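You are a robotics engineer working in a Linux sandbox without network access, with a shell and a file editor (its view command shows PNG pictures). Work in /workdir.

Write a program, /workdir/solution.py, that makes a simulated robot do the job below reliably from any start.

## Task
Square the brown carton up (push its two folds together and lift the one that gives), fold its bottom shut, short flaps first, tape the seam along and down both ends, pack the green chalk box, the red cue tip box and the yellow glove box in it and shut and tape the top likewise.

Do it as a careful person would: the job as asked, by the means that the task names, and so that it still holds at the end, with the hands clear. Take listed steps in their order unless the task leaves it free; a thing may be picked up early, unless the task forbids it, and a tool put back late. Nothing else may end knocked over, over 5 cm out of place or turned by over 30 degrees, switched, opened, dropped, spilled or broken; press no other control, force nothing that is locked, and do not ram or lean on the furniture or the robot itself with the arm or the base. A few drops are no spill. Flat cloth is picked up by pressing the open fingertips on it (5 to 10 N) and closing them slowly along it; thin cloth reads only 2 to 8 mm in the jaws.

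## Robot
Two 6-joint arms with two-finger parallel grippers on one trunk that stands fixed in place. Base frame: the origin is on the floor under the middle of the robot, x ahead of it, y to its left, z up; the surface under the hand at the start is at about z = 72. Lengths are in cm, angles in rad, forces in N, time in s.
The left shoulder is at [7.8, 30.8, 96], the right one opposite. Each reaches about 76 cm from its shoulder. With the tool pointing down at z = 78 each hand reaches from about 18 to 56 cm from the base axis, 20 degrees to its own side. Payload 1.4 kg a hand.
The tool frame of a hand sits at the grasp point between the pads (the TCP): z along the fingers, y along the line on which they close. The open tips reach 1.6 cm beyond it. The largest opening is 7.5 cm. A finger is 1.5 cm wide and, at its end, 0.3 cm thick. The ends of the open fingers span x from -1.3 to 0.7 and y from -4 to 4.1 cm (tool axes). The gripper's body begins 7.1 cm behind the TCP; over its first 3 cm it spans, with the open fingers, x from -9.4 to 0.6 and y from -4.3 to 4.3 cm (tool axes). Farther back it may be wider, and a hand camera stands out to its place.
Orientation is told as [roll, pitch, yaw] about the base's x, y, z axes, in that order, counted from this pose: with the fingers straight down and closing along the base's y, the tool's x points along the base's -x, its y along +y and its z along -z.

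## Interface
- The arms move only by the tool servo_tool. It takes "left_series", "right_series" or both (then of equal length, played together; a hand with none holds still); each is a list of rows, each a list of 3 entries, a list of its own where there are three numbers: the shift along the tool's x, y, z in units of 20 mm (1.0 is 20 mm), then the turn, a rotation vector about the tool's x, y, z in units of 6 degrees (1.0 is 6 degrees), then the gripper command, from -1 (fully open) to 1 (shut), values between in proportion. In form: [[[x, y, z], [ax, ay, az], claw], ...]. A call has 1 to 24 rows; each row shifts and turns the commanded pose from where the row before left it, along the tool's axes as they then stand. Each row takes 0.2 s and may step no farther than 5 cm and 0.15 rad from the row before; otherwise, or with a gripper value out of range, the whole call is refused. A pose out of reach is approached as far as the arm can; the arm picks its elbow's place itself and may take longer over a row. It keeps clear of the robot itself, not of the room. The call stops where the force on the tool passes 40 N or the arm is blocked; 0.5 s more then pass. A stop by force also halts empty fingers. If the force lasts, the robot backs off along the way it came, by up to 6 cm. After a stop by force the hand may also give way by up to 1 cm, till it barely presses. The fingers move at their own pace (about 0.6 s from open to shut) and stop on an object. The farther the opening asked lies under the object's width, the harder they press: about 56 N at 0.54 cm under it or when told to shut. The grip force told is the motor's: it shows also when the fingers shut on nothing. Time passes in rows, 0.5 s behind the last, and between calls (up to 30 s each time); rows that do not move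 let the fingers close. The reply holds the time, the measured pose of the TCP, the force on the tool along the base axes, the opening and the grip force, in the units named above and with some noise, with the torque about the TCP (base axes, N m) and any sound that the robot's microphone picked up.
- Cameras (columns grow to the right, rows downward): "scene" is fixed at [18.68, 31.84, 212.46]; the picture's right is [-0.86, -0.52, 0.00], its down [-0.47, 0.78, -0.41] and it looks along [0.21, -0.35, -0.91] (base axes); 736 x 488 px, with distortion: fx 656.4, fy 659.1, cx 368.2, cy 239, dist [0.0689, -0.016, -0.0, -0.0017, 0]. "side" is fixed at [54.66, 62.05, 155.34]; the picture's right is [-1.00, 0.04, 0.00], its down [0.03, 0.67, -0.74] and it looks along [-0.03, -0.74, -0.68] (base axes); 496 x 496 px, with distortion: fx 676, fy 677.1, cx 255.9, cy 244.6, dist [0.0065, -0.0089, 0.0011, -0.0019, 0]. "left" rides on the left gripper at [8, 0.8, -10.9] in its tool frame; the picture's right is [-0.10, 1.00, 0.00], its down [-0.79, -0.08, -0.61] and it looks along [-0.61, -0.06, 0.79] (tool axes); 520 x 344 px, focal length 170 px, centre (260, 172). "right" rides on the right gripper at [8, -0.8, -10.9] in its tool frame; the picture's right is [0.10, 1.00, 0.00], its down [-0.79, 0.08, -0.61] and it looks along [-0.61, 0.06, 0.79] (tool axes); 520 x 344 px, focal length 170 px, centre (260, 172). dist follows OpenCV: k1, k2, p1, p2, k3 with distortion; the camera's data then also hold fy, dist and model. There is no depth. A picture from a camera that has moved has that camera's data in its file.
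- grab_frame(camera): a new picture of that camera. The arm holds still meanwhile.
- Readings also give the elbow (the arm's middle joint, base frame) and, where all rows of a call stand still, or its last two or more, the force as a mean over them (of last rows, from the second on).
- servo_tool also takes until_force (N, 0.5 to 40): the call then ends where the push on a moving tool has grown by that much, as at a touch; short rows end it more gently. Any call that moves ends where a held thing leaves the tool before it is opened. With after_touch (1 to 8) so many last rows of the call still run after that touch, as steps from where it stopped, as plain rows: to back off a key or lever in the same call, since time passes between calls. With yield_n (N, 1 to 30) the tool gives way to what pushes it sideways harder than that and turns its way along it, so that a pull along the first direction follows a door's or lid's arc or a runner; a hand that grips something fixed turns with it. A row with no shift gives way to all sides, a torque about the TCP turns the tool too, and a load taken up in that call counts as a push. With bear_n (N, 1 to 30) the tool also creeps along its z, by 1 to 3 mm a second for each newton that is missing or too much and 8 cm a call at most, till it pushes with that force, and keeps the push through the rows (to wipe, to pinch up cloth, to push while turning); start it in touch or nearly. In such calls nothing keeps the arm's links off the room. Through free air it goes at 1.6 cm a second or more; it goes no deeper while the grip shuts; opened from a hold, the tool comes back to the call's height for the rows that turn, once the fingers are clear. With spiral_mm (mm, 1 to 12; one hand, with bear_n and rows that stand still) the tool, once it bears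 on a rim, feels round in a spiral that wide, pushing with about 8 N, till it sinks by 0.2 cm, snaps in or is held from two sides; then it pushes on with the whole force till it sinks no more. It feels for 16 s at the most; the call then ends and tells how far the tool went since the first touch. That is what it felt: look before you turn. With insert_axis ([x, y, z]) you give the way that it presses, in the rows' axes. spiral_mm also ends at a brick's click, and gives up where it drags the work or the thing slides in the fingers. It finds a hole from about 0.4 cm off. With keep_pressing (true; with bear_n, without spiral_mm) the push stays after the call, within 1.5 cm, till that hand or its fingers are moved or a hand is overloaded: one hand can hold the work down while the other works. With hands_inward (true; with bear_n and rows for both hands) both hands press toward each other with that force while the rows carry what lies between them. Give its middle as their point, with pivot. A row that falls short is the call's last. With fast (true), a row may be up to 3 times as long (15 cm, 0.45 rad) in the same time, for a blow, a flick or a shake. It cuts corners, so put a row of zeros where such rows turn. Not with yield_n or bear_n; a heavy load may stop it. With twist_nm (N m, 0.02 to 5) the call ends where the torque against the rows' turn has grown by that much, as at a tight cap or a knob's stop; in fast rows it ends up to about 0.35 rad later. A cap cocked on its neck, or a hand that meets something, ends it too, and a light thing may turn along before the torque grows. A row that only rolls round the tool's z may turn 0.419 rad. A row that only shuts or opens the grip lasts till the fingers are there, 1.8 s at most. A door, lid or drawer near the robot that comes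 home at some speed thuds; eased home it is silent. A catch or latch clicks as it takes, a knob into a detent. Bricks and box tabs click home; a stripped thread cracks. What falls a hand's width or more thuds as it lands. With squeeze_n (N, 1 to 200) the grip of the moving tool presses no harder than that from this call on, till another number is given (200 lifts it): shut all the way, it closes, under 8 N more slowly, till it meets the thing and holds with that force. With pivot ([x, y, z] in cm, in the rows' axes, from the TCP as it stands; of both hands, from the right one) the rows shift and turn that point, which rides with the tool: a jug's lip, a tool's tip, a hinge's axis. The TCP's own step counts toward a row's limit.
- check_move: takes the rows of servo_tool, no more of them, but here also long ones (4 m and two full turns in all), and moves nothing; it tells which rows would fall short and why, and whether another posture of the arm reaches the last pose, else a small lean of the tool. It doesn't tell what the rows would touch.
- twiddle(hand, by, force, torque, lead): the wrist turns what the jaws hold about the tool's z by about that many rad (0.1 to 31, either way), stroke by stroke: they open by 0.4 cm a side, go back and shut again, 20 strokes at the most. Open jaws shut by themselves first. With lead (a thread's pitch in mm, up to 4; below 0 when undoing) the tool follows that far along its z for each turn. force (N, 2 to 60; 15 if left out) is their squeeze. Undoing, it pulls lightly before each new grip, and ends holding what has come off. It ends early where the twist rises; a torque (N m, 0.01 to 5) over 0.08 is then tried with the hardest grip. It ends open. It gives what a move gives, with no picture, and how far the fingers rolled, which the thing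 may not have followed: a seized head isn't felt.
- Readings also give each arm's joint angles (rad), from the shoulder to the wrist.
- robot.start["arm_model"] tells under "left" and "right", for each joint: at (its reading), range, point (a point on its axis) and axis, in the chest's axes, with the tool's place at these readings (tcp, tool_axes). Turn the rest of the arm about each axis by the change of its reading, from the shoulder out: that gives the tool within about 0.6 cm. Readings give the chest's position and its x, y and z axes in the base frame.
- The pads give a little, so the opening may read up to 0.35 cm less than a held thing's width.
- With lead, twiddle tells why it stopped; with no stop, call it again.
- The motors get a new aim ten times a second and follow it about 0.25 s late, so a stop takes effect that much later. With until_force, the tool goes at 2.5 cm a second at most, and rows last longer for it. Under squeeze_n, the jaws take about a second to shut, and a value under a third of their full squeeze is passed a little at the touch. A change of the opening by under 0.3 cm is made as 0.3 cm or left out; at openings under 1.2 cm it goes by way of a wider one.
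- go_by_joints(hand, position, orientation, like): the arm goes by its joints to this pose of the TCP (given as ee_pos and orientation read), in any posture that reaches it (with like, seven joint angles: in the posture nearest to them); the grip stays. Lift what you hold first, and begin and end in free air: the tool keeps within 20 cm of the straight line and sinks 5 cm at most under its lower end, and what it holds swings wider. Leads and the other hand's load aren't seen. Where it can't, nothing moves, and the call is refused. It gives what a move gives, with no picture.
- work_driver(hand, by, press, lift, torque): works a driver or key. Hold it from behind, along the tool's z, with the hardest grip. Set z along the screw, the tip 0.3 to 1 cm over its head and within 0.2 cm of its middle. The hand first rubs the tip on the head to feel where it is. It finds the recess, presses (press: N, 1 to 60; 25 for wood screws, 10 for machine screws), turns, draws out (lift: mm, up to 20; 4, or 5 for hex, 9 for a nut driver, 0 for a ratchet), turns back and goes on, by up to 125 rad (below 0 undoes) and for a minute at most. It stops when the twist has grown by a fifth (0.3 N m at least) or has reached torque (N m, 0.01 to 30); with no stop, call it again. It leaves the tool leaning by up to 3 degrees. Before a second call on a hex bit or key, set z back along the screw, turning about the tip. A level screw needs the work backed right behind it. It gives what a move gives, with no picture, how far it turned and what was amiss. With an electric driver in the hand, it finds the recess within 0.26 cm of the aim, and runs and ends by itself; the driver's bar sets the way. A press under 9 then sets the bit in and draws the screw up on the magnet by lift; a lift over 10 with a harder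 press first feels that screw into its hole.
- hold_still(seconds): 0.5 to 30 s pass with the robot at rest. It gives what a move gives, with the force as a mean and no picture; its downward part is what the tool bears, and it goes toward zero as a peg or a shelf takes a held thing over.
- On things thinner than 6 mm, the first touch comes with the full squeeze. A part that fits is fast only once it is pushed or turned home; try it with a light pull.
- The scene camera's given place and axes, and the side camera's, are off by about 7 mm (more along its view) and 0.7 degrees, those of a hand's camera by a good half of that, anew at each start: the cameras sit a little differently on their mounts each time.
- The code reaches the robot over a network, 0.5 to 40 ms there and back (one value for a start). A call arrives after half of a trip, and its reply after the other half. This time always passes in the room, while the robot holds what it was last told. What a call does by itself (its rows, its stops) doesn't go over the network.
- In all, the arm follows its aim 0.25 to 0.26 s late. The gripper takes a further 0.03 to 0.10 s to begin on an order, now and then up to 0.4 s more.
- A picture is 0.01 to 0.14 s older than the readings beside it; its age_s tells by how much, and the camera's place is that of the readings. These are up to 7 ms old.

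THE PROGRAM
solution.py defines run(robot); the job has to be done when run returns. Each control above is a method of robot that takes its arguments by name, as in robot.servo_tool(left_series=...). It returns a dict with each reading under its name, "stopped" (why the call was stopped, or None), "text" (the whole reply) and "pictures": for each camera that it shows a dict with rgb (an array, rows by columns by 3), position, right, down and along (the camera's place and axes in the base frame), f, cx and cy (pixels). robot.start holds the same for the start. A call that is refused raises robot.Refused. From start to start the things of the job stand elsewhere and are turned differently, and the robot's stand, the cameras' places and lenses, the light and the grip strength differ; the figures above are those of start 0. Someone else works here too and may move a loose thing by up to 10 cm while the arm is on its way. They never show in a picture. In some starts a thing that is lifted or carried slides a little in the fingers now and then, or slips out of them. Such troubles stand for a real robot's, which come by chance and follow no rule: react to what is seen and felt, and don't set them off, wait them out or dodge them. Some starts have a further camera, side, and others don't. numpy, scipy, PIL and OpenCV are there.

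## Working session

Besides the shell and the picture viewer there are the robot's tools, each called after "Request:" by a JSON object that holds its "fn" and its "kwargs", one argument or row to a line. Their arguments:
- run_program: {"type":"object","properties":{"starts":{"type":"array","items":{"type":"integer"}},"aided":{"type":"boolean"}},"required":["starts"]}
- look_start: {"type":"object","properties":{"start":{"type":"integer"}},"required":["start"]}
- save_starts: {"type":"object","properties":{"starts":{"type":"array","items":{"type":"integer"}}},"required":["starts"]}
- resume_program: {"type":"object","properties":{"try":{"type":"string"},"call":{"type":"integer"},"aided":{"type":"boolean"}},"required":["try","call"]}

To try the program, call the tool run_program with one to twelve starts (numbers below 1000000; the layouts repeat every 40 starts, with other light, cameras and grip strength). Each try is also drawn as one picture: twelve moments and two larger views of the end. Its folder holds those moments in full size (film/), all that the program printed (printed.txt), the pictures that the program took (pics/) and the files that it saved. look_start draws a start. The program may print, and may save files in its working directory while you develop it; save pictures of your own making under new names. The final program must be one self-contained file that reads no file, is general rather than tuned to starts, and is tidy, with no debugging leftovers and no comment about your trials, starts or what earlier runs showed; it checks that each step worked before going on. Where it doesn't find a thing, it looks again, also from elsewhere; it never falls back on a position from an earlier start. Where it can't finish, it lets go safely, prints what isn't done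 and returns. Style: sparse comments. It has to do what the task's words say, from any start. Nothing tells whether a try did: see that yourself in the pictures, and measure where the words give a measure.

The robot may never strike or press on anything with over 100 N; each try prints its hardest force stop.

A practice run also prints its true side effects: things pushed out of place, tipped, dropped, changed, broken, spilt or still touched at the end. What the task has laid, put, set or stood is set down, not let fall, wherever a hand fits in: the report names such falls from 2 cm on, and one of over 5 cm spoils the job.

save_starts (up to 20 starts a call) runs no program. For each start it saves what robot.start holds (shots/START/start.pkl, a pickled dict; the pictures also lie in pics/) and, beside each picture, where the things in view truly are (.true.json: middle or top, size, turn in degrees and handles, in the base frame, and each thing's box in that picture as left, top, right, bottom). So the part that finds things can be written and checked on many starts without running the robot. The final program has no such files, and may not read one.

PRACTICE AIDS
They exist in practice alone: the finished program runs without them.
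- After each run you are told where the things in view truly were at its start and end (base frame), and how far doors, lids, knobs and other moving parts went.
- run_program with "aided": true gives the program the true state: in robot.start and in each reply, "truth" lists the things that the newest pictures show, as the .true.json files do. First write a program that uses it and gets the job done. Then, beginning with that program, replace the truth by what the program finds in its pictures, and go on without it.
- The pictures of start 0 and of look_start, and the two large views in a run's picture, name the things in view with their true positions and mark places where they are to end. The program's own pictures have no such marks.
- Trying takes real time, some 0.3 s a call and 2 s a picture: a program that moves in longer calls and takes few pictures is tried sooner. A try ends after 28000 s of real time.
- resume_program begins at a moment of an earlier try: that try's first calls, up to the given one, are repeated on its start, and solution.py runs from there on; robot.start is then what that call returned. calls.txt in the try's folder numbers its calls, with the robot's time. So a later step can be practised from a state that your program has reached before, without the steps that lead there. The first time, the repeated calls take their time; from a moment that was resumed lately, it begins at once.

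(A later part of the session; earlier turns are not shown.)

```bash
cd /workdir; cat src/a_geo.py
```

```text
"""Square up a flat carton, tape its bottom, pack three boxes in it and tape its top."""
import copy
import itertools
import re
from collections import namedtuple
from contextlib import suppress
from functools import partial

import cv2
import numpy as np
from numpy.linalg import norm
from scipy.optimize import minimize
from scipy.sparse import coo_matrix
from scipy.sparse.csgraph import connected_components, dijkstra
from scipy.spatial.transform import Rotation

DEG = np.pi / 180
X, Y, Z = np.eye(3)
TABLE = 72.0
HANDS = ('left', 'right')
OTHER = {'left': 'right', 'right': 'left'}


class Trouble(Exception):
    """A step has not worked."""


class NoWay(Trouble):
    """No free way leads a hand to its goal."""


# ---------------------------------------------------------------- geometry

def vec(*values):
    return np.array(values, float)


def unit(v):
    return v / norm(v, axis=-1, keepdims=True)


def wrap(angle, period=360):
    return (angle + period / 2) % period - period / 2


def heading(degrees):
    return tilted(X, Y, degrees)


def bearing(v):
    return np.arctan2(v[..., 1], v[..., 0]) / DEG


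def spin(axis, angle):
    i, j = (axis + 1) % 3, (axis + 2) % 3
    M = np.zeros(np.shape(angle) + (3, 3))
    M[..., axis, axis] = 1
    M[..., i, i] = M[..., j, j] = np.cos(angle)
    M[..., j, i] = np.sin(angle)
    M[..., i, j] = -np.sin(angle)
    return M


def turn(axis, degrees):
    return Rotation.from_rotvec(axis * np.asarray(degrees)[..., None] * DEG).as_matrix()


def apply(R, v):
    return (R @ v[..., None])[..., 0]


def tilted(start, toward, degrees):
    angle = np.asarray(degrees)[..., None] * DEG
    return np.cos(angle) * start + np.sin(angle) * toward


def combinations(*choices):
    return [column.ravel() for column in np.meshgrid(*choices, indexing='ij')]


def rotvec(R):
    return Rotation.from_matrix(R).as_rotvec()


def frame(z, x=None, y=None):
    z = unit(z)
    y = unit(np.cross(z, np.cross(y, z) if x is None else x))
    return np.stack(np.broadcast_arrays(np.cross(y, z), y, z), -1)


def cone(axis, leans, rolls=16):
    """Tool orientations whose z leans from the axis by the given angles, in all directions and rolls."""
    base, found = frame(axis, x=vec(1, .01, .02)), []
    for lean in leans:
        for way in np.linspace(0, 360, max(1, round(24 * np.sin(lean * DEG))), endpoint=False):
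            found.append(base @ turn(heading(way), lean) @ spin(2, np.arange(rolls) * 2 * np.pi / rolls))
    return np.concatenate(found)


def tacky(R, face=Z):
    """Those orientations in which a fingertip bears on a face with its pad; leaning onto one of its edges, it slides."""
    return R[abs(R[..., 0] @ face) < -.62 * R[..., 2] @ face]


def near(R, most):
    """Orientations within so many degrees of R, and what share of that each is off."""
    grid = np.transpose(combinations(*[np.linspace(-1, 1, 9)] * 3))
    grid = grid[norm(grid, axis=1) <= 1]
    return R @ turn(grid, most), norm(grid, axis=1)


def place(P, R, points):
    return P[..., None, :] + points @ np.swapaxes(R, -1, -2)


def block(middle, a, b, c):
    """A box given by its middle and three half edges."""
    return np.array([middle, a, b, c], float)


def grown(b, margin):
    return np.vstack([b[0], b[1:] + margin * unit(b[1:])])


SIGNS = np.array([[1, i, j, k] for i in (-1, 1) for j in (-1, 1) for k in (-1, 1)], float)


def distance(points, blocks):
    """From each point to the nearest block; below zero inside one."""
    flat = points.reshape(-1, 3).T.astype(np.float32)
    best = np.full(flat.shape[1], 99, np.float32)
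    for b in np.asarray(blocks, np.float32):
        half = norm(b[1:], axis=1, keepdims=True)
        d = abs(b[1:] / half @ (flat - b[0][:, None])) - half
        best = np.minimum(best, np.sqrt((np.maximum(d, 0) ** 2).sum(0)) + np.minimum(d.max(0), 0))
    return best.reshape(points.shape[:-1])


def intrusion(points, blocks, margin=1):
    """How much a set of points reaches into the blocks and a margin round them."""
    return np.maximum(margin - distance(points, blocks), 0).sum(-1)


# ---------------------------------------------------------------- the arms' model

SIDE = {'left': -1, 'right': 1}
BASE = {h: vec(6, -30 * SIDE[h], 96) for h in HANDS}
LOW = vec(-1.6, -1.536, .035, -1.536, .035, -2.059)
HIGH = vec(1.64, 2.059, 3.054, 1.536, 3.107, 2.059)
# Set by the calibration: true less read joint angles, and how far each arm's base lies from its place.
OFFSET = {h: np.zeros(6) for h in HANDS}
SHIFT = {h: np.zeros(3) for h in HANDS}
STIFFNESS = vec(80, 80, 80, 10, 10, 10)
UPPER, FORE, WRIST, TOOL = 26.4, vec(24.5, 0, 6), 7.4, vec(4.4, 0, 16.63)
AHEAD = spin(1, np.pi / 2)
TIP = vec(-.1, 0, 1.6)
PLATE = block(vec(-5.3, 0, 82.6), 20 * X, 42 * Y, 2.3 * Z)
UNDER_PLATE = grown(PLATE - np.outer((1, 0, 0, 0), 8 * Z), 1)
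MAST = block(vec(-5.3, 0, 135), 2 * X, 2 * Y, 50 * Z)
TRUNK = [PLATE, MAST] + [block(BASE[h] - 5.6 * Z, 3.3 * X, 3.3 * Y, 10 * Z) for h in HANDS]
TOP = block(vec(0, 0, TABLE - 50), 300 * X, 300 * Y, 50 * Z)

# Balls (x, y, z, radius) round the robot's parts.
HAND_BALLS = vec([0, 0, 0, 1.2], [-1.5, 0, -3.5, 2.5], [-2, 2, -8, 2.6], [-2, -2, -8, 2.6], [-7, 2, -8, 2.6],
                 [-7, -2, -8, 2.6], [-4.4, 0, -12.5, 3.2], [8, 0, -10.9, 2.6], [4, 0, -10, 2.6])
JAW_BALLS = vec([-.4, 0, .3, 1], [-.3, 1.6, -5.6, 1], [-8.4, 1.4, -6, 1.2])
FORE_BALLS = vec([0, 0, 0, 5.5], [3.5, 0, 3.5, 4.6], [10, 0, 5.5, 4.6], [15, 0, 6.5, 4], [19.5, 0, 7, 4],
                 [24.5, 0, 6, 5.5])
WRIST_BALLS = vec([3.7, 0, 4.4, 3.9], [7.7, 0, 6.8, 3.7], [7, 0, -.3, 3.4])
UPPER_BALLS = vec([0, 0, -8, 4], [0, 0, -15, 4])
GUARD_FINGER = vec([-.4, 0, .3, 0], [-.3, .5, -2.7, 0], [-.3, 1.6, -5.6, 0], [-4.8, 1.6, -5.5, 0], [-8.4, 1.4, -6, 0])
GUARD_BODY = vec([-7.9, 3.1, -7.8, 0], [-.7, 2.9, -7.2, 0], [-3.6, 3, -8.1, 0], [8.9, .9, -12.3, 0], [3, .7, -12.6, 0],
                 [-4.4, 0, -16.63, 2.2])
BODY_BALLS = vec(*([x, y, -8.6, 1.6] for x in (-7.9, -4.4, -.9) for y in (-2.8, 0, 2.8)), [-4.4, 0, -12.5, 3.3],
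                 [8, .6, -11.2, 1.8], [8, -.6, -11.2, 1.8], [5.3, 0, -11.2, 1], [2.6, 0, -11.2, 1])
FINGER_BALLS = vec([.3, .15, 1.3, .3], [-.7, .15, 1.3, .3], [.2, .3, -.4, .4], [0, .45, -2.2, .55], [0, .55, -4, .65],
                   [0, .65, -5.8, .75], [-1.9, .3, 0, .4], [-3.2, .4, -1.4, .5], [-4.5, .45, -2.7, .55],
                   [-6.5, .55, -3.6, .65], [-8.7, .6, -4.6, .7], [-8.7, .65, -6.3, .75])
NOTHING = np.zeros((0, 4))

Chain = namedtuple('Chain', 'P R turret upper fore wrist shoulder elbow bend cuff')


def chain(h, Q):
    g, q = SIDE[h], np.moveaxis(Q, -1, 0)
    turret, pitch = spin(2, g * q[0]), q[1] + q[2] - np.pi / 2
    upper, fore, wrist = (turret @ spin(1, a) for a in (q[1], pitch, pitch + q[3]))
    shoulder = BASE[h] + SHIFT[h] + 2 * turret[..., 0]
    elbow = shoulder + UPPER * upper[..., 2]
    bend = elbow + fore @ FORE
    cuff = bend + WRIST * wrist[..., 0]
    R = wrist @ spin(2, -g * (q[4] - np.pi / 2)) @ spin(0, g * q[5]) @ AHEAD
    return Chain(cuff + R @ TOOL, R, turret, upper, fore, wrist, shoulder, elbow, bend, cuff)


def slack(h, Q):
    return np.minimum(Q - OFFSET[h] - LOW, HIGH - Q + OFFSET[h]).min(-1)


def limited(h, Q, margin=0):
    return np.clip(Q, LOW + OFFSET[h] + margin, HIGH + OFFSET[h] - margin)


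def joints(h, P, R):
    """Inverse kinematics: the joint angles, and the margin (rad) to their limits and to full stretch."""
    g, fore = SIDE[h], norm(FORE)
    W = P - R @ TOOL - BASE[h] - SHIFT[h]
    swing = np.arctan2(W[..., 1], W[..., 0])
    N = spin(2, -swing) @ R @ AHEAD.T
    yaw, roll = np.arcsin(np.clip(N[..., 1, 0], -1, 1)), np.arctan2(-N[..., 1, 2], N[..., 1, 1])
    pitch = (np.arctan2(-N[..., 2, 0], N[..., 0, 0]) + 2) % (2 * np.pi) - 2
    r, z = np.hypot(W[..., 0], W[..., 1]) - 2 - WRIST * np.cos(pitch), W[..., 2] + WRIST * np.sin(pitch)
    span = np.hypot(r, z)
    knee = np.arccos(np.clip((span ** 2 - UPPER ** 2 - fore ** 2) / (2 * UPPER * fore), -1, 1))
    lift = np.arctan2(r, z) - np.arctan2(fore * np.sin(knee), UPPER + fore * np.cos(knee))
    knee = knee + np.arctan2(FORE[2], FORE[0])
    Q = np.stack([g * swing, lift, knee, pitch - lift - knee + np.pi / 2, np.pi / 2 - g * yaw, g * roll], -1)
    return Q, np.minimum(slack(h, Q), (UPPER + fore - span) / 8)


def spring(h, c, force, moment=0):
    """How far the soft joints must be led ahead for the tool to exert a force and a moment about the TCP."""
    y = c.turret[..., 1]
    axes = np.stack([SIDE[h] * c.turret[..., 2], y, y, y, -SIDE[h] * c.wrist[..., 2], SIDE[h] * c.R[..., 2]], -2)
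    arms = c.P[..., None, :] - np.stack([BASE[h] + 0 * c.P, c.shoulder, c.elbow, c.bend, c.cuff, c.cuff], -2)
    torques = np.cross(arms / 100, force[..., None, :]) + (moment + 0 * force)[..., None, :]
    return (axes * torques).sum(-1) / STIFFNESS


def lag(c, drags, weight):
    """How far friction lets the joints trail in the directions that they last moved in; it grows with what they bear."""
    moments = (c.P - 11 * c.R[..., 2] + .7 * c.bend)[..., None, :] + np.stack([c.elbow - 2.7 * c.shoulder, -1.7 * c.elbow], -2)
    friction = vec(.4, .38, .31, 1.08, 1, .87) + weight * vec(0, .04, 0, .06, 0, 0) + 0 * drags
    friction[..., 1:3] += abs(apply(moments, c.turret[..., 0])) * [.0138, .0163]
    return (friction * drags - vec(0, .17, .14, 0, 0, 0)) * DEG


def balls(P, R, local):
    centres = place(P, R, local[:, :3])
    return np.concatenate([centres, np.broadcast_to(local[:, 3:], centres.shape[:-1] + (1,))], -1)


def links(c):
    return np.concatenate([balls(c.elbow, c.fore, FORE_BALLS), balls(c.bend, c.wrist, WRIST_BALLS),
                           balls(c.elbow, c.upper, UPPER_BALLS)], -2)


def hull(c, opening=0, held=NOTHING):
    jaw = JAW_BALLS + [0, opening / 2, 0, 0]
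    return np.concatenate([balls(c.P, c.R, np.vstack([HAND_BALLS, jaw, jaw * [1, -1, 1, 1], held])), links(c)], -2)


def skin(c, opening, held=NOTHING):
    finger = FINGER_BALLS + [0, opening / 2, 0, 0]
    return balls(c.P, c.R, np.vstack([finger, finger * [1, -1, 1, 1], BODY_BALLS, held]))


def room(B, blocks):
    return (distance(B[..., :3], blocks) - B[..., 3]).min(-1)


def apart(A, B):
    gaps = norm(A[..., :, None, :3] - B[..., None, :, :3], axis=-1) - A[..., :, None, 3] - B[..., None, :, 3]
    return gaps.min((-1, -2))


def guard(h, Q, opening):
    """The room left before the robot, going by its readings, refuses to come nearer to its own trunk."""
    c, half = chain(h, Q - OFFSET[h]), np.vstack([GUARD_FINGER + [0, opening / 2, 0, 0], GUARD_BODY])
    hand = balls(c.P - SHIFT[h], c.R, np.vstack([half, half[:-1] * [1, -1, 1, 1]]))
    return np.minimum(room(hand, TRUNK), distance(c.bend - SHIFT[h], [PLATE, MAST]) - 3.3) - 3.6


def tcp(point, R, push=None):
    """The TCP that puts the fingertips at a point; with a push, the corner of them that leads."""
    if push is None:
        return point - R @ TIP
    lead = np.clip(4 * apply(np.swapaxes(R, -1, -2), unit(push)), -1, 1) * [.75, .3, 0]
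    return point - apply(R, lead + TIP)


TIP_EDGES = np.array([[x, y * (.3 + .15 * up), 1.6 - up] for up in np.arange(0, 4, .15) for x in (.6, -.9 - up) for y in (1, -1)])


def jut(R, face, along, span):
    """How far shut fingers stand out from their tips toward a sheet that ends so far beyond these."""
    points = (TIP_EDGES - TIP) @ np.swapaxes(R, -1, -2)
    return np.where(points @ along < span, -points @ face, 0).max(-1)


def nose(R, push, below):
    """Where shut fingertips meet the edge of a low thing: from the TCP, over their lowest corner, and how vague that is."""
    points = TIP_EDGES @ np.swapaxes(R, -1, -2)
    height = points[..., 2] - points[..., 2].min(-1, keepdims=True)
    weight = np.exp(points @ push / .025) * (height < below)
    weight /= weight.sum(-1, keepdims=True)
    mean = (weight * height).sum(-1)
    return (weight[..., None] * points).sum(-2), mean, np.sqrt((weight * (height - mean[..., None]) ** 2).sum(-1))


Stage = namedtuple('Stage', 'P R blocks opening force held', defaults=(0, 0 * Z, NOTHING))
Options = namedtuple('Options', 'index room cost hulls')
# Orientations in which a hand has failed; the next plan prefers others.
SHUNNED = {h: [] for h in HANDS}


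def worth(spare):
    return np.minimum(spare, 2.5) + 30 * np.minimum(spare - .3, 0)


def rate(h, stages, cost=0, keep=60):
    """Rank candidate hand poses (the first axis of each stage) by cost and by the least room they leave."""
    n = max(len(s.P) if s.P.ndim > 1 else 1 for s in stages)
    found = [joints(h, np.broadcast_to(s.P, (n, 3)), np.broadcast_to(s.R, (n, 3, 3))) for s in stages]
    index, cost = np.arange(n), cost + sum((np.exp(((stages[0].R * R).sum((-1, -2)) - 3) / .06) for R in SHUNNED[h]), np.zeros(n))
    spare = np.minimum(3, 10 * np.min([margin for _, margin in found], 0))

    def prune(most):
        order = np.argsort(cost[index] - worth(spare))[:most]
        order = order[spare[order] > min(0, spare[order].max() - .5)]
        return index[order], spare[order]

    led = []
    index, spare = prune(n)
    for s, (Q, _) in zip(stages, found):
        led.append(Q.copy())
        if s.force.any():
            led[-1][index] += spring(h, chain(h, Q[index]), s.force)
            spare = np.minimum(spare, np.minimum(10 * slack(h, led[-1][index]), guard(h, led[-1][index], s.opening)) + .5)
        spare = np.minimum(spare, guard(h, Q[index], s.opening))
    for s, (Q, _) in zip(stages, found):
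        index, spare = prune(1500)
        c = chain(h, Q[index])
        spare = np.minimum(spare, np.minimum(room(links(c), s.blocks), 3 * room(skin(c, s.opening, s.held), s.blocks)))
    index, spare = prune(keep)
    return Options(index, spare, cost[index], [hull(chain(h, Q[index]), s.opening, s.held) for s, Q in zip(stages, led)])


def pair(first, second, together):
    """The best two options and their room, given which of their stages happen together."""
    gap = np.min([[apart(one, second.hulls[j]) for one in first.hulls[i]] for i, j in together], 0)
    a, b = first.room[:, None], second.room[None]
    spare = np.minimum(gap - 1, np.minimum(a, b))
    value = worth(spare) + .1 * (a + b) + .03 * np.minimum(gap, 8) - first.cost[:, None] - second.cost
    i, j = np.unravel_index(value.argmax(), value.shape)
    return first.index[i], second.index[j], spare[i, j]
```

```bash
cd /workdir; cat src/b_arm.py; cat src/g_bench.py
```

```text
# ---------------------------------------------------------------- motion

Way = namedtuple('Way', 'p R opening force at', defaults=(None,) * 5)
Load = namedtuple('Load', 'weight centre balls thing origin', defaults=(None, None))
EMPTY = Load(0, 0 * Z, NOTHING)
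MOST_LEAD = .49


class Arms:
    """Moves the hands in true coordinates, allowing for joint offsets, friction, loads and pushes."""

    def __init__(self, robot):
        self.robot, self.read, self.heard = robot, dict(robot.start), ''
        self.load = {h: EMPTY for h in HANDS}
        self.opening = {h: self.read[h + '_opening'] for h in HANDS}
        self.sent, self.aim, self.drag, self.wrench, self.unsure = {}, {}, {}, {}, {}
        for h in HANDS:
            self.reset(h)

    def angles(self, h):
        return np.delete(self.read[h + '_joint angles'], 2) + OFFSET[h]

    def reset(self, h):
        self.sent[h], self.aim[h] = self.angles(h) - OFFSET[h], self.angles(h)
        self.drag[h], self.wrench[h], self.unsure[h] = np.zeros(6), np.zeros(6), True

    def correct(self, h, offset, shift):
        self.aim[h] = self.aim[h] + offset
        OFFSET[h], SHIFT[h] = OFFSET[h] + offset, SHIFT[h] + shift

    def pose(self, h):
        return chain(h, self.angles(h))[:2]

    def goal(self, h):
        return chain(h, self.aim[h])[:2]

    def hull(self, h):
        return hull(chain(h, self.angles(h)), self.width(h), self.load[h].balls)

    def width(self, h):
        return self.read[h + '_opening']

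    def give(self, h, direction):
        """How far (cm) a newton bends the arm in a direction."""
        c = chain(h, self.aim[h])
        return (chain(h, self.aim[h] + spring(h, c, direction)).P - c.P) @ direction

    def carrying(self, *hands):
        return any(self.load[h].weight for h in hands)

    def note(self, reply):
        self.read.update({k: v for k, v in reply.items() if k != 'pictures'})
        self.heard += reply.get('heard') or ''

    def wait(self, seconds):
        self.note(self.robot.hold_still(seconds=seconds))

    def lead(self, h, Q, opening, wrenches):
        """The joint commands under which the arm comes to the true angles Q and exerts the wrenches."""
        c, load, drags = chain(h, Q), self.load[h], []
        for step in np.diff(np.vstack([self.aim[h], Q]), axis=0):
            drags.append(np.clip((drags[-1] if drags else self.drag[h]) + step / (.3 * DEG), -1, 1))
        weight = load.weight * Z
        free = Q + lag(c, np.array(drags), load.weight)
        free += spring(h, c, weight + 0 * c.P, np.cross(c.R @ load.centre / 100, weight))
        push = spring(h, c, wrenches[:, :3], wrenches[:, 3:])
        push /= np.maximum(norm(push, axis=1, keepdims=True) / MOST_LEAD, 1)
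        tries = limited(h, free + np.linspace(1, 0, 11)[:, None, None] * push, .01)
        allowed = guard(h, tries, opening) > 0
        allowed[-1] = True
        return tries[allowed.argmax(0), np.arange(len(Q))] - OFFSET[h], drags[-1]

    def play(self, tracks, leeway=3, **options):
        """Run tracks of (true joint angles, opening, wrench), one a hand; rows may fall a little short."""
        tracks = {h: [np.array(column) for column in zip(*track)] for h, track in tracks.items()}
        led, needs = {}, []
        for h, (Q, openings, wrenches) in tracks.items():
            commands, self.drag[h] = self.lead(h, Q, openings.max(), wrenches)
            led[h] = np.vstack([self.sent[h], commands])
            c = chain(h, led[h])
            needs += [norm(np.diff(c.P, axis=0), axis=1) / 4.5,
                      norm(rotvec(np.swapaxes(c.R[:-1], 1, 2) @ c.R[1:]), axis=1) / .135]
        parts = np.maximum(np.ceil(np.max(needs, 0)), 1).astype(int)
        steps = [(i, (k + 1) / n) for i, n in enumerate(parts) for k in range(n)]
        for first in range(0, len(steps), 24):
            batch, rows, sent = steps[first:first + 24], {}, {}
            for h, (_, openings, _) in tracks.items():
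                sent[h] = np.array([self.sent[h]] + [led[h][i] * (1 - u) + led[h][i + 1] * u for i, u in batch])
                c = chain(h, sent[h])
                back = np.swapaxes(c.R[:-1], 1, 2)
                shifts = (back @ np.diff(c.P, axis=0)[..., None])[..., 0] / 2
                turns = rotvec(back @ c.R[1:]) / (6 * DEG)
                rows[h + '_series'] = [[s.tolist(), t.tolist(), float(np.clip(1 - openings[i] / 3.75, -1, 1))]
                                       for s, t, (i, _) in zip(shifts, turns, batch)]
            try:
                reply = self.robot.servo_tool(**rows, **options)
            except self.robot.Refused as refusal:
                raise Trouble(str(refusal))
            self.note(reply)
            why = reply['stopped'] or next((f'{key}: {reply[key]}' for key in reply if 'out of reach' in key), '')
            row = re.search(r'row (\d+)', why)
            done = min(int(row[1]), len(batch)) if row else len(batch)
            end = batch[done - 1][0]
            for h, (Q, openings, wrenches) in tracks.items():
                self.sent[h], self.aim[h] = sent[h][done], Q[end]
                self.opening[h], self.wrench[h] = openings[end], wrenches[end]
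                if reply['stopped'] and f'({OTHER[h]} hand)' not in why:
                    self.reset(h)
                elif why:
                    self.sent[h], self.unsure[h] = sent[h][done - 1:done + 1].mean(0), True
            short = re.search(r'short by ([\d.]+) cm', why)
            lacking = float(short[1]) + .2 if short else 1 if 'left the tool' in why and not self.carrying(*tracks) else np.inf
            if lacking < min(leeway, 1.5):
                rest = {h: list(zip(*track))[min(end + bool(short), len(track[0]) - 1):] for h, track in tracks.items()}
                return self.play(rest, leeway - lacking, **options) if end + bool(short) < len(parts) else None
            if why:
                raise Trouble(why)

    def move(self, step=2.5, swing=.09, rows=1, squeeze=None, **hands):
        """Lead hands in straight lines through ways; what a way leaves out stays as it is."""
        hands = {h: [ways] if isinstance(ways, Way) else ways for h, ways in hands.items()}
        now = {h: (*self.goal(h), self.opening[h], self.wrench[h]) for h in hands}
        tracks = {h: [] for h in hands}
        for i in range(max(map(len, hands.values()))):
            then, count = {}, rows
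            for h, ways in hands.items():
                way = ways[i] if i < len(ways) else Way()
                p, R, opening = (old if new is None else new for old, new in zip(now[h], way[:3]))
                wrench = now[h][3]
                if way.force is not None:
                    wrench = np.r_[way.force, np.cross(0 * Z if way.at is None else way.at - p, way.force) / 100]
                then[h] = p, R, opening, wrench
                count = max(count, norm(p - now[h][0]) / step, norm(rotvec(now[h][1].T @ R)) / swing,
                            norm((wrench - now[h][3])[:3]) / 1.5, norm((wrench - now[h][3])[3:]) / .3)
            count = int(np.ceil(count - 1e-6))
            u = np.arange(1, count + 1)[:, None] / count
            for h in hands:
                (p0, R0, _, w0), (p1, R1, opening, w1) = now[h], then[h]
                Q = joints(h, p0 + (p1 - p0) * u, R0 @ Rotation.from_rotvec(rotvec(R0.T @ R1) * u).as_matrix())[0]
                if norm(chain(h, Q[-1]).P - p1) > 3 or slack(h, Q).min() < -.15:
                    raise Trouble(f'the {h} hand cannot reach')
                tracks[h] += [(limited(h, q), opening, w0 + (w1 - w0) * k) for q, k in zip(Q, u)]
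            now = then
        self.play(tracks, **({} if squeeze is None else {'squeeze_n': squeeze}))

    def grip(self, h, opening, squeeze=200):
        self.move(rows=4 if opening else 7, squeeze=squeeze, **{h: Way(opening=opening)})

    def withdraw(self, h):
        """Draw a hand back or up, whichever there is room for."""
        p, R = self.goal(h)
        shifts = np.array([2 * Z - 5 * R[:, 2], -5 * R[:, 2], 5 * Z, 4 * Z + 3 * X, 4 * Z - 3 * X, 3 * Z, Z - 2 * R[:, 2]])
        Q, margin = joints(h, p + shifts, np.broadcast_to(R, (len(shifts), 3, 3)))
        body = hull(chain(h, Q), self.width(h), self.load[h].balls)
        spare = np.min([10 * margin, guard(h, Q, self.width(h)), apart(body, self.hull(OTHER[h])) - .5], 0)
        if spare.max() > 0:
            self.move(step=1.5, **{h: Way(p + shifts[(spare > 0).argmax()], force=0 * Z)})

    def let_go(self):
        """Ease off, open hands that carry nothing, and draw back."""
        with suppress(Trouble):
            self.move(rows=4, **{h: Way(*self.pose(h), force=0 * Z) for h in HANDS})
        for h in HANDS:
            if not self.carrying(h) and self.width(h) < 7:
                with suppress(Trouble):
                    self.grip(h, min(self.width(h) + 3.5, 7.5))
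            with suppress(Trouble):
                self.withdraw(h)

    def settle(self, h):
        """Name the commanded pose anew: it is lost at a stop, and drifts when rows fall short by too little to be told."""
        if self.unsure[h]:
            self.reset(h)
        c = chain(h, self.sent[h])
        try:
            self.note(self.robot.go_by_joints(
                hand=h, position=(c.P - SHIFT[h]).tolist(), like=np.insert(self.sent[h], 2, 0).tolist(),
                orientation=Rotation.from_matrix(c.R * [-1, 1, -1]).as_euler('xyz').tolist()))
            self.unsure[h] = False
        except self.robot.Refused:
            pass

    def glide(self, **routes):
        """Follow routes of joint angles through free air; hands given together arrive together."""
        fine, count = {}, 1
        for h, route in routes.items():
            if self.unsure[h]:
                self.settle(h)
            points = np.vstack([self.aim[h]] + list(route))
            Q = np.vstack([np.linspace(a, b, 20) for a, b in zip(points, points[1:])])
            c = chain(h, Q)
            pace = np.max([norm(np.diff(c.P, axis=0), axis=1) / 3.6, abs(np.diff(Q, axis=0)).max(1) / .11,
                           norm(rotvec(np.swapaxes(c.R[:-1], 1, 2) @ c.R[1:]), axis=1) / .11], 0)
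            fine[h] = Q, np.r_[0, np.cumsum(pace + 1e-9)] * (1.25 if self.load[h].weight else 1)
            count = max(count, int(np.ceil(fine[h][1][-1])))
        u = np.r_[np.arange(1, count) / count, 1 - .35 / count, 1]
        self.play({h: [(q, self.opening[h], np.zeros(6)) for q in np.transpose([np.interp(u * t[-1], t, j) for j in Q.T])]
                   for h, (Q, t) in fine.items()})
        for h in routes:
            if norm(self.pose(h)[0] - self.goal(h)[0]) > .75:
                self.settle(h)

    def route(self, h, goal, blocks, other, opening, seed):
        """Joint angles that lead to the goal, and by how much they lack the room that is wanted."""
        rng, start, held, weights = np.random.default_rng(seed), self.aim[h], self.load[h].balls, vec(1.5, 1.5, 1.2, .8, .8, .4)
        blocks = list(blocks) + [TOP]

        def clear(Q):
            c = chain(h, Q)
            body = np.concatenate([skin(c, opening, held), links(c)], -2)
            return np.stack([room(body, blocks), np.minimum(guard(h, Q, opening), room(body, [PLATE])) + 1,
                             apart(hull(c, opening, held), other) - 1.2], -1)

        ends = clear(np.array([start, goal])) - .3

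        def lack(Q):
            eased = [e + 5 * norm((Q - q) * weights, axis=-1)[..., None] for e, q in zip(ends, (start, goal))]
            return np.maximum(np.minimum(3, np.minimum(*eased)) - clear(Q), 0).max(-1)

        plain, drawn = [start, goal], []
        for q, far in ((start, goal), (goal, start)):
            c = chain(h, q)
            shifts = np.vstack([vec([8, 0], [16, 0], [24, 0], [2, -6], [6, -11]) @ [Z, c.R[:, 2]], rng.uniform(.2, 1, (120, 1)) * (
                5 * rng.normal(size=(120, 3)) + rng.uniform([0, -12], [20, 0], (120, 2)) @ [Z, c.R[:, 2]])])
            near = joints(h, c.P + shifts, np.broadcast_to(c.R, (125, 3, 3)))[0]
            plain.append(limited(h, near[:5], .02))
            drawn.append(near[5:] + (far - q) * rng.uniform(0, .6, (120, 6)) * (rng.random((120, 1)) < .5))
        between = start + (goal - start) * rng.random((160, 6)) + rng.normal(size=(160, 6)) * [.25, .2, .3, .3, .25, .2]
        drawn = limited(h, np.vstack(drawn + [between - rng.random((160, 1)) * [0, .5, .2, 0, 0, 0]]), .08)
        nodes = np.vstack(plain + [drawn[np.argsort(lack(drawn) + .01 * rng.random(len(drawn)))[:40 + 35 * seed]]])
        length = norm((nodes[:, None] - nodes) * weights, axis=-1)
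        lacks, checked, best = 0 * length, set(), (np.inf, None, None)
        for attempt in range(120):
            if attempt == 1:
                u = np.linspace(0, 1, 12)[1:, None, None, None] ** 2
                lacks[:2] = np.maximum(lacks[:2], lack(nodes[:2, None] * (1 - u) + nodes * u).max(0))
                lacks[:, :2] = lacks[:2].T
            if attempt == 12:
                i, j = np.triu_indices(len(nodes))
                lacks[i, j] = lacks[j, i] = np.maximum(lacks[i, j], lack((nodes[i] + nodes[j]) / 2))
            before, path = dijkstra(length + .1 + 4 * lacks, indices=1, return_predecessors=True)[1], [0]
            while path[-1] != 1:
                path.append(before[path[-1]])
            edges = list(zip(path, path[1:]))
            fresh = set(edges) - checked
            for i, j in fresh:
                lacks[i, j] = lacks[j, i] = lack(np.linspace(nodes[i], nodes[j], int(length[i, j] * 16) + 3)).max()
            checked |= fresh
            total = sum(length[e] + .1 + 4 * lacks[e] for e in edges)
            if total < best[0]:
                best = total, nodes[path[1:]], max(lacks[e] for e in edges)
            if not fresh or total < length[0, 1] + .2:
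                break
        return best[1:]

    def travel(self, h, goal, blocks, opening=None):
        """Go through free air to a way, or to joint angles."""
        if isinstance(goal, Way):
            opening, (goal, margin) = goal.opening, joints(h, goal.p, goal.R)
            if margin < -.03:
                raise Trouble(f'the {h} hand cannot reach')
        opening = self.opening[h] if opening is None else opening
        for seed in range(3):
            route, lack = self.route(h, limited(h, goal), blocks, self.hull(OTHER[h]), max(opening, self.width(h)), seed)
            if lack < 1.6 + .4 * seed:
                self.opening[h] = opening
                try:
                    return self.glide(**{h: route})
                except Trouble as trouble:
                    if 'out of reach' not in str(trouble):
                        raise
        raise NoWay(f'the {h} hand finds no free way')


# ---------------------------------------------------------------- keeping track of the table

# Joint angles from which the hand cameras see the table from many sides; the last ones are the arms' rest.
TOUR = {'left': vec([.21, -.35, 2.18, .69, .85, -1.83], [.31, .71, .62, 1.42, .96, -1.59], [.74, -.03, 1.65, 1.06, 1.61, -1.8],
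                    [1.1, -.55, 2.46, .4, 2.14, -1.68], [.4, -.05, 1.74, .76, 1.26, .23], [.51, .72, .58, 1.35, 1.24, -.08],
                    [.12, .48, 1.13, 1.41, .8, 1.74], [.33, -.47, 2.37, .36, 1.07, 1.66], [1.04, -.6, 2.5, .19, 1.72, 1.39],
                    [.15, .28, 1.3, 1.18, 1.33, -.3], [.05, 0, 1.65, 1.15, 1, -.2]),
        'right': vec([.19, -.09, 1.63, 1.09, 1.33, -.15], [1.05, -.56, 2.17, .99, 2.1, -.2], [.95, -.4, 1.98, 1.4, 2.12, 1.71],
                     [.1, .23, 1.27, 1.41, 1.56, 1.88], [-.56, -.05, 1.85, 1.32, .7, 1.82], [-.6, -.2, 1.7, 1.5, 1.6, 1.5],
                     [-.5, .05, 1.45, 1.5, 1.6, -1.5], [.13, .43, 1.09, 1.36, 1.5, -1.88], [.71, -.46, 2.12, .91, 1.95, -1.86],
                     [-.57, -.5, 2.1, 1.19, .88, -1.77], [-.35, -.1, 1.72, 1.35, .95, -.7])}
UNSEEN = block(vec(70, 0, 85), 55 * X, 150 * Y, 13 * Z)
EYE, GAZE = vec(8, 0, -10.9), unit(vec(-.22, 0, 1))


class Bench:
    """What lies where."""

    def __init__(self, arms):
        self.arms, self.eyes, self.white = arms, Eyes(arms), {}
        self.carton, self.gun, self.boxes = Lying([0, 0, -135, 2]), Gun([0, 0, -45]), [Box(paint) for paint in BOXES]
        self.fixed, self.loose, self.sights = [TOP, UNSEEN], [], []
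        self.scene = vec(*arms.robot.start['pictures']['scene']['position'])

    def blocks(self, *without):
        without += tuple(load.thing for load in self.arms.load.values())
        return self.fixed + [grown(b, .6) for thing in self.loose if thing not in without and not thing.floor for b in thing.blocks()]

    def inside(self, points):
        """How far points lie from the table's front edge and from its left one."""
        return (points - self.corner) @ self.inward.T

    def safe(self, points):
        return self.inside(points).min((-1, -2)) + 2

    def go(self, h, goal):
        """Take a hand somewhere; tells whether the other one had to give way."""
        try:
            return self.arms.travel(h, goal, self.blocks())
        except NoWay:
            self.arms.travel(OTHER[h], TOUR[OTHER[h]][-1], self.blocks())
            self.arms.travel(h, goal, self.blocks())
            return True

    def set_down(self, h, way=None):
        """Set down what a hand holds, by default where it was taken."""
        arms, load = self.arms, self.arms.load[h]
        way = way or load.origin
        self.go(h, Way(way.p + 7 * Z, way.R))
        arms.move(step=1.5, **{h: Way(way.p + 1.5 * Z)})
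        arms.move(step=.4, **{h: Way(way.p - .3 * Z)})
        arms.load[h], load.thing.x = EMPTY, load.thing.carried(load.origin, *way[:2])
        arms.move(rows=2, **{h: Way()})
        arms.grip(h, way.opening)
        arms.move(**{h: Way(way.p + 7 * Z)})

    def tour(self):
        arms, views = self.arms, []
        for h in HANDS:
            p = arms.goal(h)[0]
            arms.move(**{h: Way(vec(*p[:2], max(p[2], 103.5)) + 3 * unit((BASE[h] - p) * [1, 1, 0]))})
        for h in HANDS:
            arms.travel(h, TOUR[h][-1], [UNSEEN])
        for h in HANDS:
            for angles in TOUR[h]:
                arms.travel(h, angles, [UNSEEN])
                views.append(self.eyes.shoot(h))
        return views + [self.eyes.shoot('scene')]

    def survey(self):
        views = self.tour()
        points = self.eyes.calibrate(views)
        for camera in (*HANDS, 'scene'):
            plain = np.vstack([cv2.remap(view.rgb, np.float32(view.project(GRID[25:55, 50:90])), None, 1).reshape(-1, 3)
                               for view in views if view.camera == camera]).astype(float)
            self.white[camera] = np.median(plain[(plain.min(1) > 70) & (plain.max(1) < 1.3 * plain.min(1))], 0)
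        sights = [Sight(view, self.white[view.camera]) for view in views]
        self.corner, away = table_corner(sights)
        self.furnish(away, leaflet(points))
        back, along = np.moveaxis(self.inside(GRID), -1, 0)
        table = (back > 0) & (back < 42) & (along > 0)
        for thing, where in ((self.carton, table & (along < 60)), (self.gun, table & (along > 45) & (GRID[..., 1] < -20) & (GRID[..., 0] > 7)),
                             *((box, table & (along < 35)) for box in self.boxes)):
            self.find(thing, sights, where)
            self.loose.append(thing)
        self.fence()

    def furnish(self, away, tent):
        """Beyond the table's left edge there is a rail, and at its back the leaflet."""
        along = np.cross(away, Z)
        self.inward = np.array([away, along])
        self.fixed = [TOP, block(self.corner + 30 * away - 30.5 * along, 90 * away, 30 * along, 9 * Z)] + (
            tent or [block(self.corner + 50 * away + 40 * along, 12 * away, 30 * along, 27 * Z)])

    def fence(self):
        """What lies beyond the gun is not part of the job."""
        away, along = self.inward
        self.fixed.append(block(self.corner + 40 * away + (self.inside(self.gun.at)[1] + 42) * along, 40 * away, 30 * along, 7 * Z))

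    def search(self, thing, sights, where):
        blocks = self.blocks(thing)[1:]
        votes = np.where(where, heat(sights, thing.paint, thing.height, blocks), np.float32(-1))
        plain, keen = peak(votes, thing.across), peak(np.maximum(votes, 0), thing.across)
        return max((self.search_at(thing, sights, at, blocks) for at in [plain, keen][:1 + (norm(plain - keen) > 5)]),
                   key=lambda found: found.score)

    def search_at(self, thing, sights, at, blocks):
        sights = sorted(sights, key=lambda sight: -sight.shows(at + thing.height * Z, thing.across / 2))[:6]
        tries = [fit(sights, thing.shape, [*(at - thing.ahead * heading(yaw))[:2], yaw, *thing.x[3:]],
                     2.5 * vec(*thing.spread), blocks, 10) for yaw in thing.x[2] + vec(*thing.turns)]
        return fit(sights, thing.shape, max(tries, key=lambda found: found.score).x, thing.spread, blocks)

    def find(self, thing, sights, where):
        found = self.search(thing, sights, where)
        if found.fill > thing.least and found.seen > 1.5:
            thing.x = found.x
        else:
            thing.x[:2] = found.x[:2]
            self.look(thing, 2.5)

    def behold(self):
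        self.sights = [Sight(self.eyes.shoot(camera), self.white[camera]) for camera in (*HANDS, 'scene')]
        return self.sights

    def glance(self, thing, doubt=1, around=False):
        """Find a thing anew from where the hands are; gives how far off it was, or None if it is not seen well."""
        sights = self.behold()
        found = fit(sights, thing.shape, thing.x, doubt * vec(*thing.spread), self.blocks(thing)[1:])
        if around and (found.fill < thing.least + .15 or thing.gap(found.x) > 3):
            other = self.search(thing, sights, norm(GRID - thing.at - thing.ahead * thing.axes[:, 0], axis=-1) < 16)
            found = other if other.score > found.score + 3 else found
        if around and isinstance(thing, Box):
            other = fit(sights, thing.tipped().shape, found.x, 1.5 * vec(*thing.spread), self.blocks(thing)[1:])
            if other.score > 1.08 * found.score > 0:
                thing.size, found = thing.tipped().size, other
        trusted = np.inf if around else 3 if found.seen > 1.2 else 1.2
        if found.fill < thing.least or found.seen < .5 or thing.gap(found.x) > trusted:
            return None
        off, thing.x = thing.gap(found.x), found.x
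        return off

    def slip(self):
        """How far the roller of the held gun is from where it should be, in the gun's axes."""
        def shape(x):
            Q = axes @ spin(1, x[:, 3] * DEG)
            return {'roll': (p + x[:, :3] @ axes.T)[:, None, None] + (GUN_PAINTS['roll'] - HOLD[0]) @ np.swapaxes(Q, 1, 2)[:, None]}

        (p, R), load = self.arms.pose('right'), self.arms.load['right']
        axes, sights = R @ HOLD[1].T, [Sight(self.eyes.shoot(h), self.white[h], False) for h in HANDS]
        found = fit(sights, shape, np.zeros(4), (.5, .3, 1, 2))
        if found.fill < .4 or self.arms.width('right') < 1.2:
            raise Trouble('the gun is not in the fingers as it was taken')
        off = found.x[:3] + (spin(1, found.x[3] * DEG) - np.eye(3)) @ (ROLLER - HOLD[0])
        if norm(off) > 2.2:
            self.arms.load['right'] = load._replace(origin=load.origin._replace(p=load.origin.p - self.gun.axes @ found.x[:3]))
            raise Trouble('the gun has slid in the fingers')
        return off

    def tape_seen(self, carton):
        """What the last pictures say for tape (up to 1) or against it: at four spots of the seam, and down the two ends."""
        u, v, top = carton.side(0)[0], carton.side(2)[0], carton.at + carton.top * Z
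        spots = [(top + along * u, Z) for along in (-8.5, -3, 3, 8.5)] + [(top + 11.4 * out - 1.8 * Z, out) for out in (u, -u)]
        votes = [[cv2.remap(sight.map('tape'), np.float32([sight.view.project(spot + np.outer((-1, 0, 1), v))]), None, 1).mean()
                  for sight in self.sights if unit(sight.view.C - spot) @ out > .2] for spot, out in spots]
        return vec(*(max(filter(None, row), default=0) for row in votes))

    def watch(self, h, thing, avoid=NOTHING, variant=0):
        """Take a hand to where its camera sees a thing and the scene camera still does."""
        arms, point = self.arms, thing.at + thing.height * Z + thing.ahead * thing.axes[:, 0]
        R = cone(-Z, (0, 15, 30, 45, 60), 8)
        i, far = combinations(range(len(R)), vec(20, 27, 36) + thing.across)
        R, gaze = R[i], R[i] @ GAZE
        P = point - far[:, None] * gaze - R @ EYE
        wanted = unit(heading(SIDE[h] * (70 + 40 * variant)) - 1.3 * Z)
        rays = (thing.outline() + thing.height / 2 * Z - P[:, None]) @ R - EYE
        missed = (abs(np.arctan2(-rays[..., 0], rays[..., 2]) / DEG - 11) > 17).mean(1)
        shaded = distance(np.linspace(point, P + R @ EYE, 16, axis=1), [PLATE]).min(1) < 1
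        cost = (3 * (1 - gaze @ wanted) + .2 * norm(joints(h, P, R)[0] - arms.aim[h], axis=1) + 4 * (missed + shaded)
                + (far - thing.across > 30) / 2 + np.maximum(SIDE[h] * P[:, 1], 0) / 12)
        load = arms.load[h]
        options = rate(h, [Stage(P, R, self.blocks() + [PLATE], 7.5, 0 * Z, load.balls)], cost, 200)
        hulls, line = options.hulls[0], unit(self.scene - point)
        aside = (norm(np.cross(hulls[..., :3] - point, line), axis=-1) - hulls[..., 3]).min(1)
        spare = np.minimum(options.room, apart(hulls, np.vstack([arms.hull(OTHER[h]), avoid])) - 3.5)
        best = (1.5 * worth(spare) - options.cost + .15 * np.minimum(aside, thing.across)).argmax()
        i = options.index[best]
        goal = Way(P[i], R[i], None if load.weight else 7.5) if spare[best] > 0 else TOUR[h][-1]
        self.go(h, goal)

    def look(self, thing, doubt=1.5):
        """Look at a thing with all cameras, and again from elsewhere if it is not seen well."""
        for variant in (0, -1, 1):
            for h in HANDS:
                try:
                    self.watch(h, thing, variant=variant)
                except Trouble:
                    self.arms.let_go()
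            if self.glance(thing, doubt, True) is not None:
                return
        raise Trouble(f'the {thing.name} is not to be seen')

    def adopt(self, carton):
        self.loose[self.loose.index(self.carton)] = self.carton = carton

    def seek(self, *states):
        """The carton as it would lie in each of these states, the likeliest first; the hands keep high above it."""
        for h in HANDS:
            self.arms.travel(h, TOUR[h][-1], self.blocks() + [UNSEEN])
        sights, where, fits = self.behold(), norm(GRID - self.carton.at, axis=-1) < 30, []
        for state in states:
            self.adopt(state)
            fits.append(self.search(state, sights, where))
        return [states[i].but(fits[i].x) for i in np.argsort([-found.score for found in fits])]

    def identify(self, *states):
        """Find out in which of these states the carton is; the first one is expected.

        It has the same outline either way up, and only the tape tells which it is."""
        self.adopt(states[0])
        for h in HANDS:
            with suppress(Trouble):
                self.watch(h, self.carton)
        seen = self.glance(self.carton, 2, True) is not None
        fits = [fit(self.sights, state.shape, state.x, 3 * vec(*state.spread), self.blocks(self.carton)[1:]) for state in states]
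        best = np.argmax([found.score + (300 * self.tape_seen(state.but(found.x))[:4].mean() if state.taped else 0)
                          for state, found in zip(states, fits)])
        if best or not seen:
            self.adopt(states[best].but(fits[best].x))
            self.look(self.carton, 2)
```

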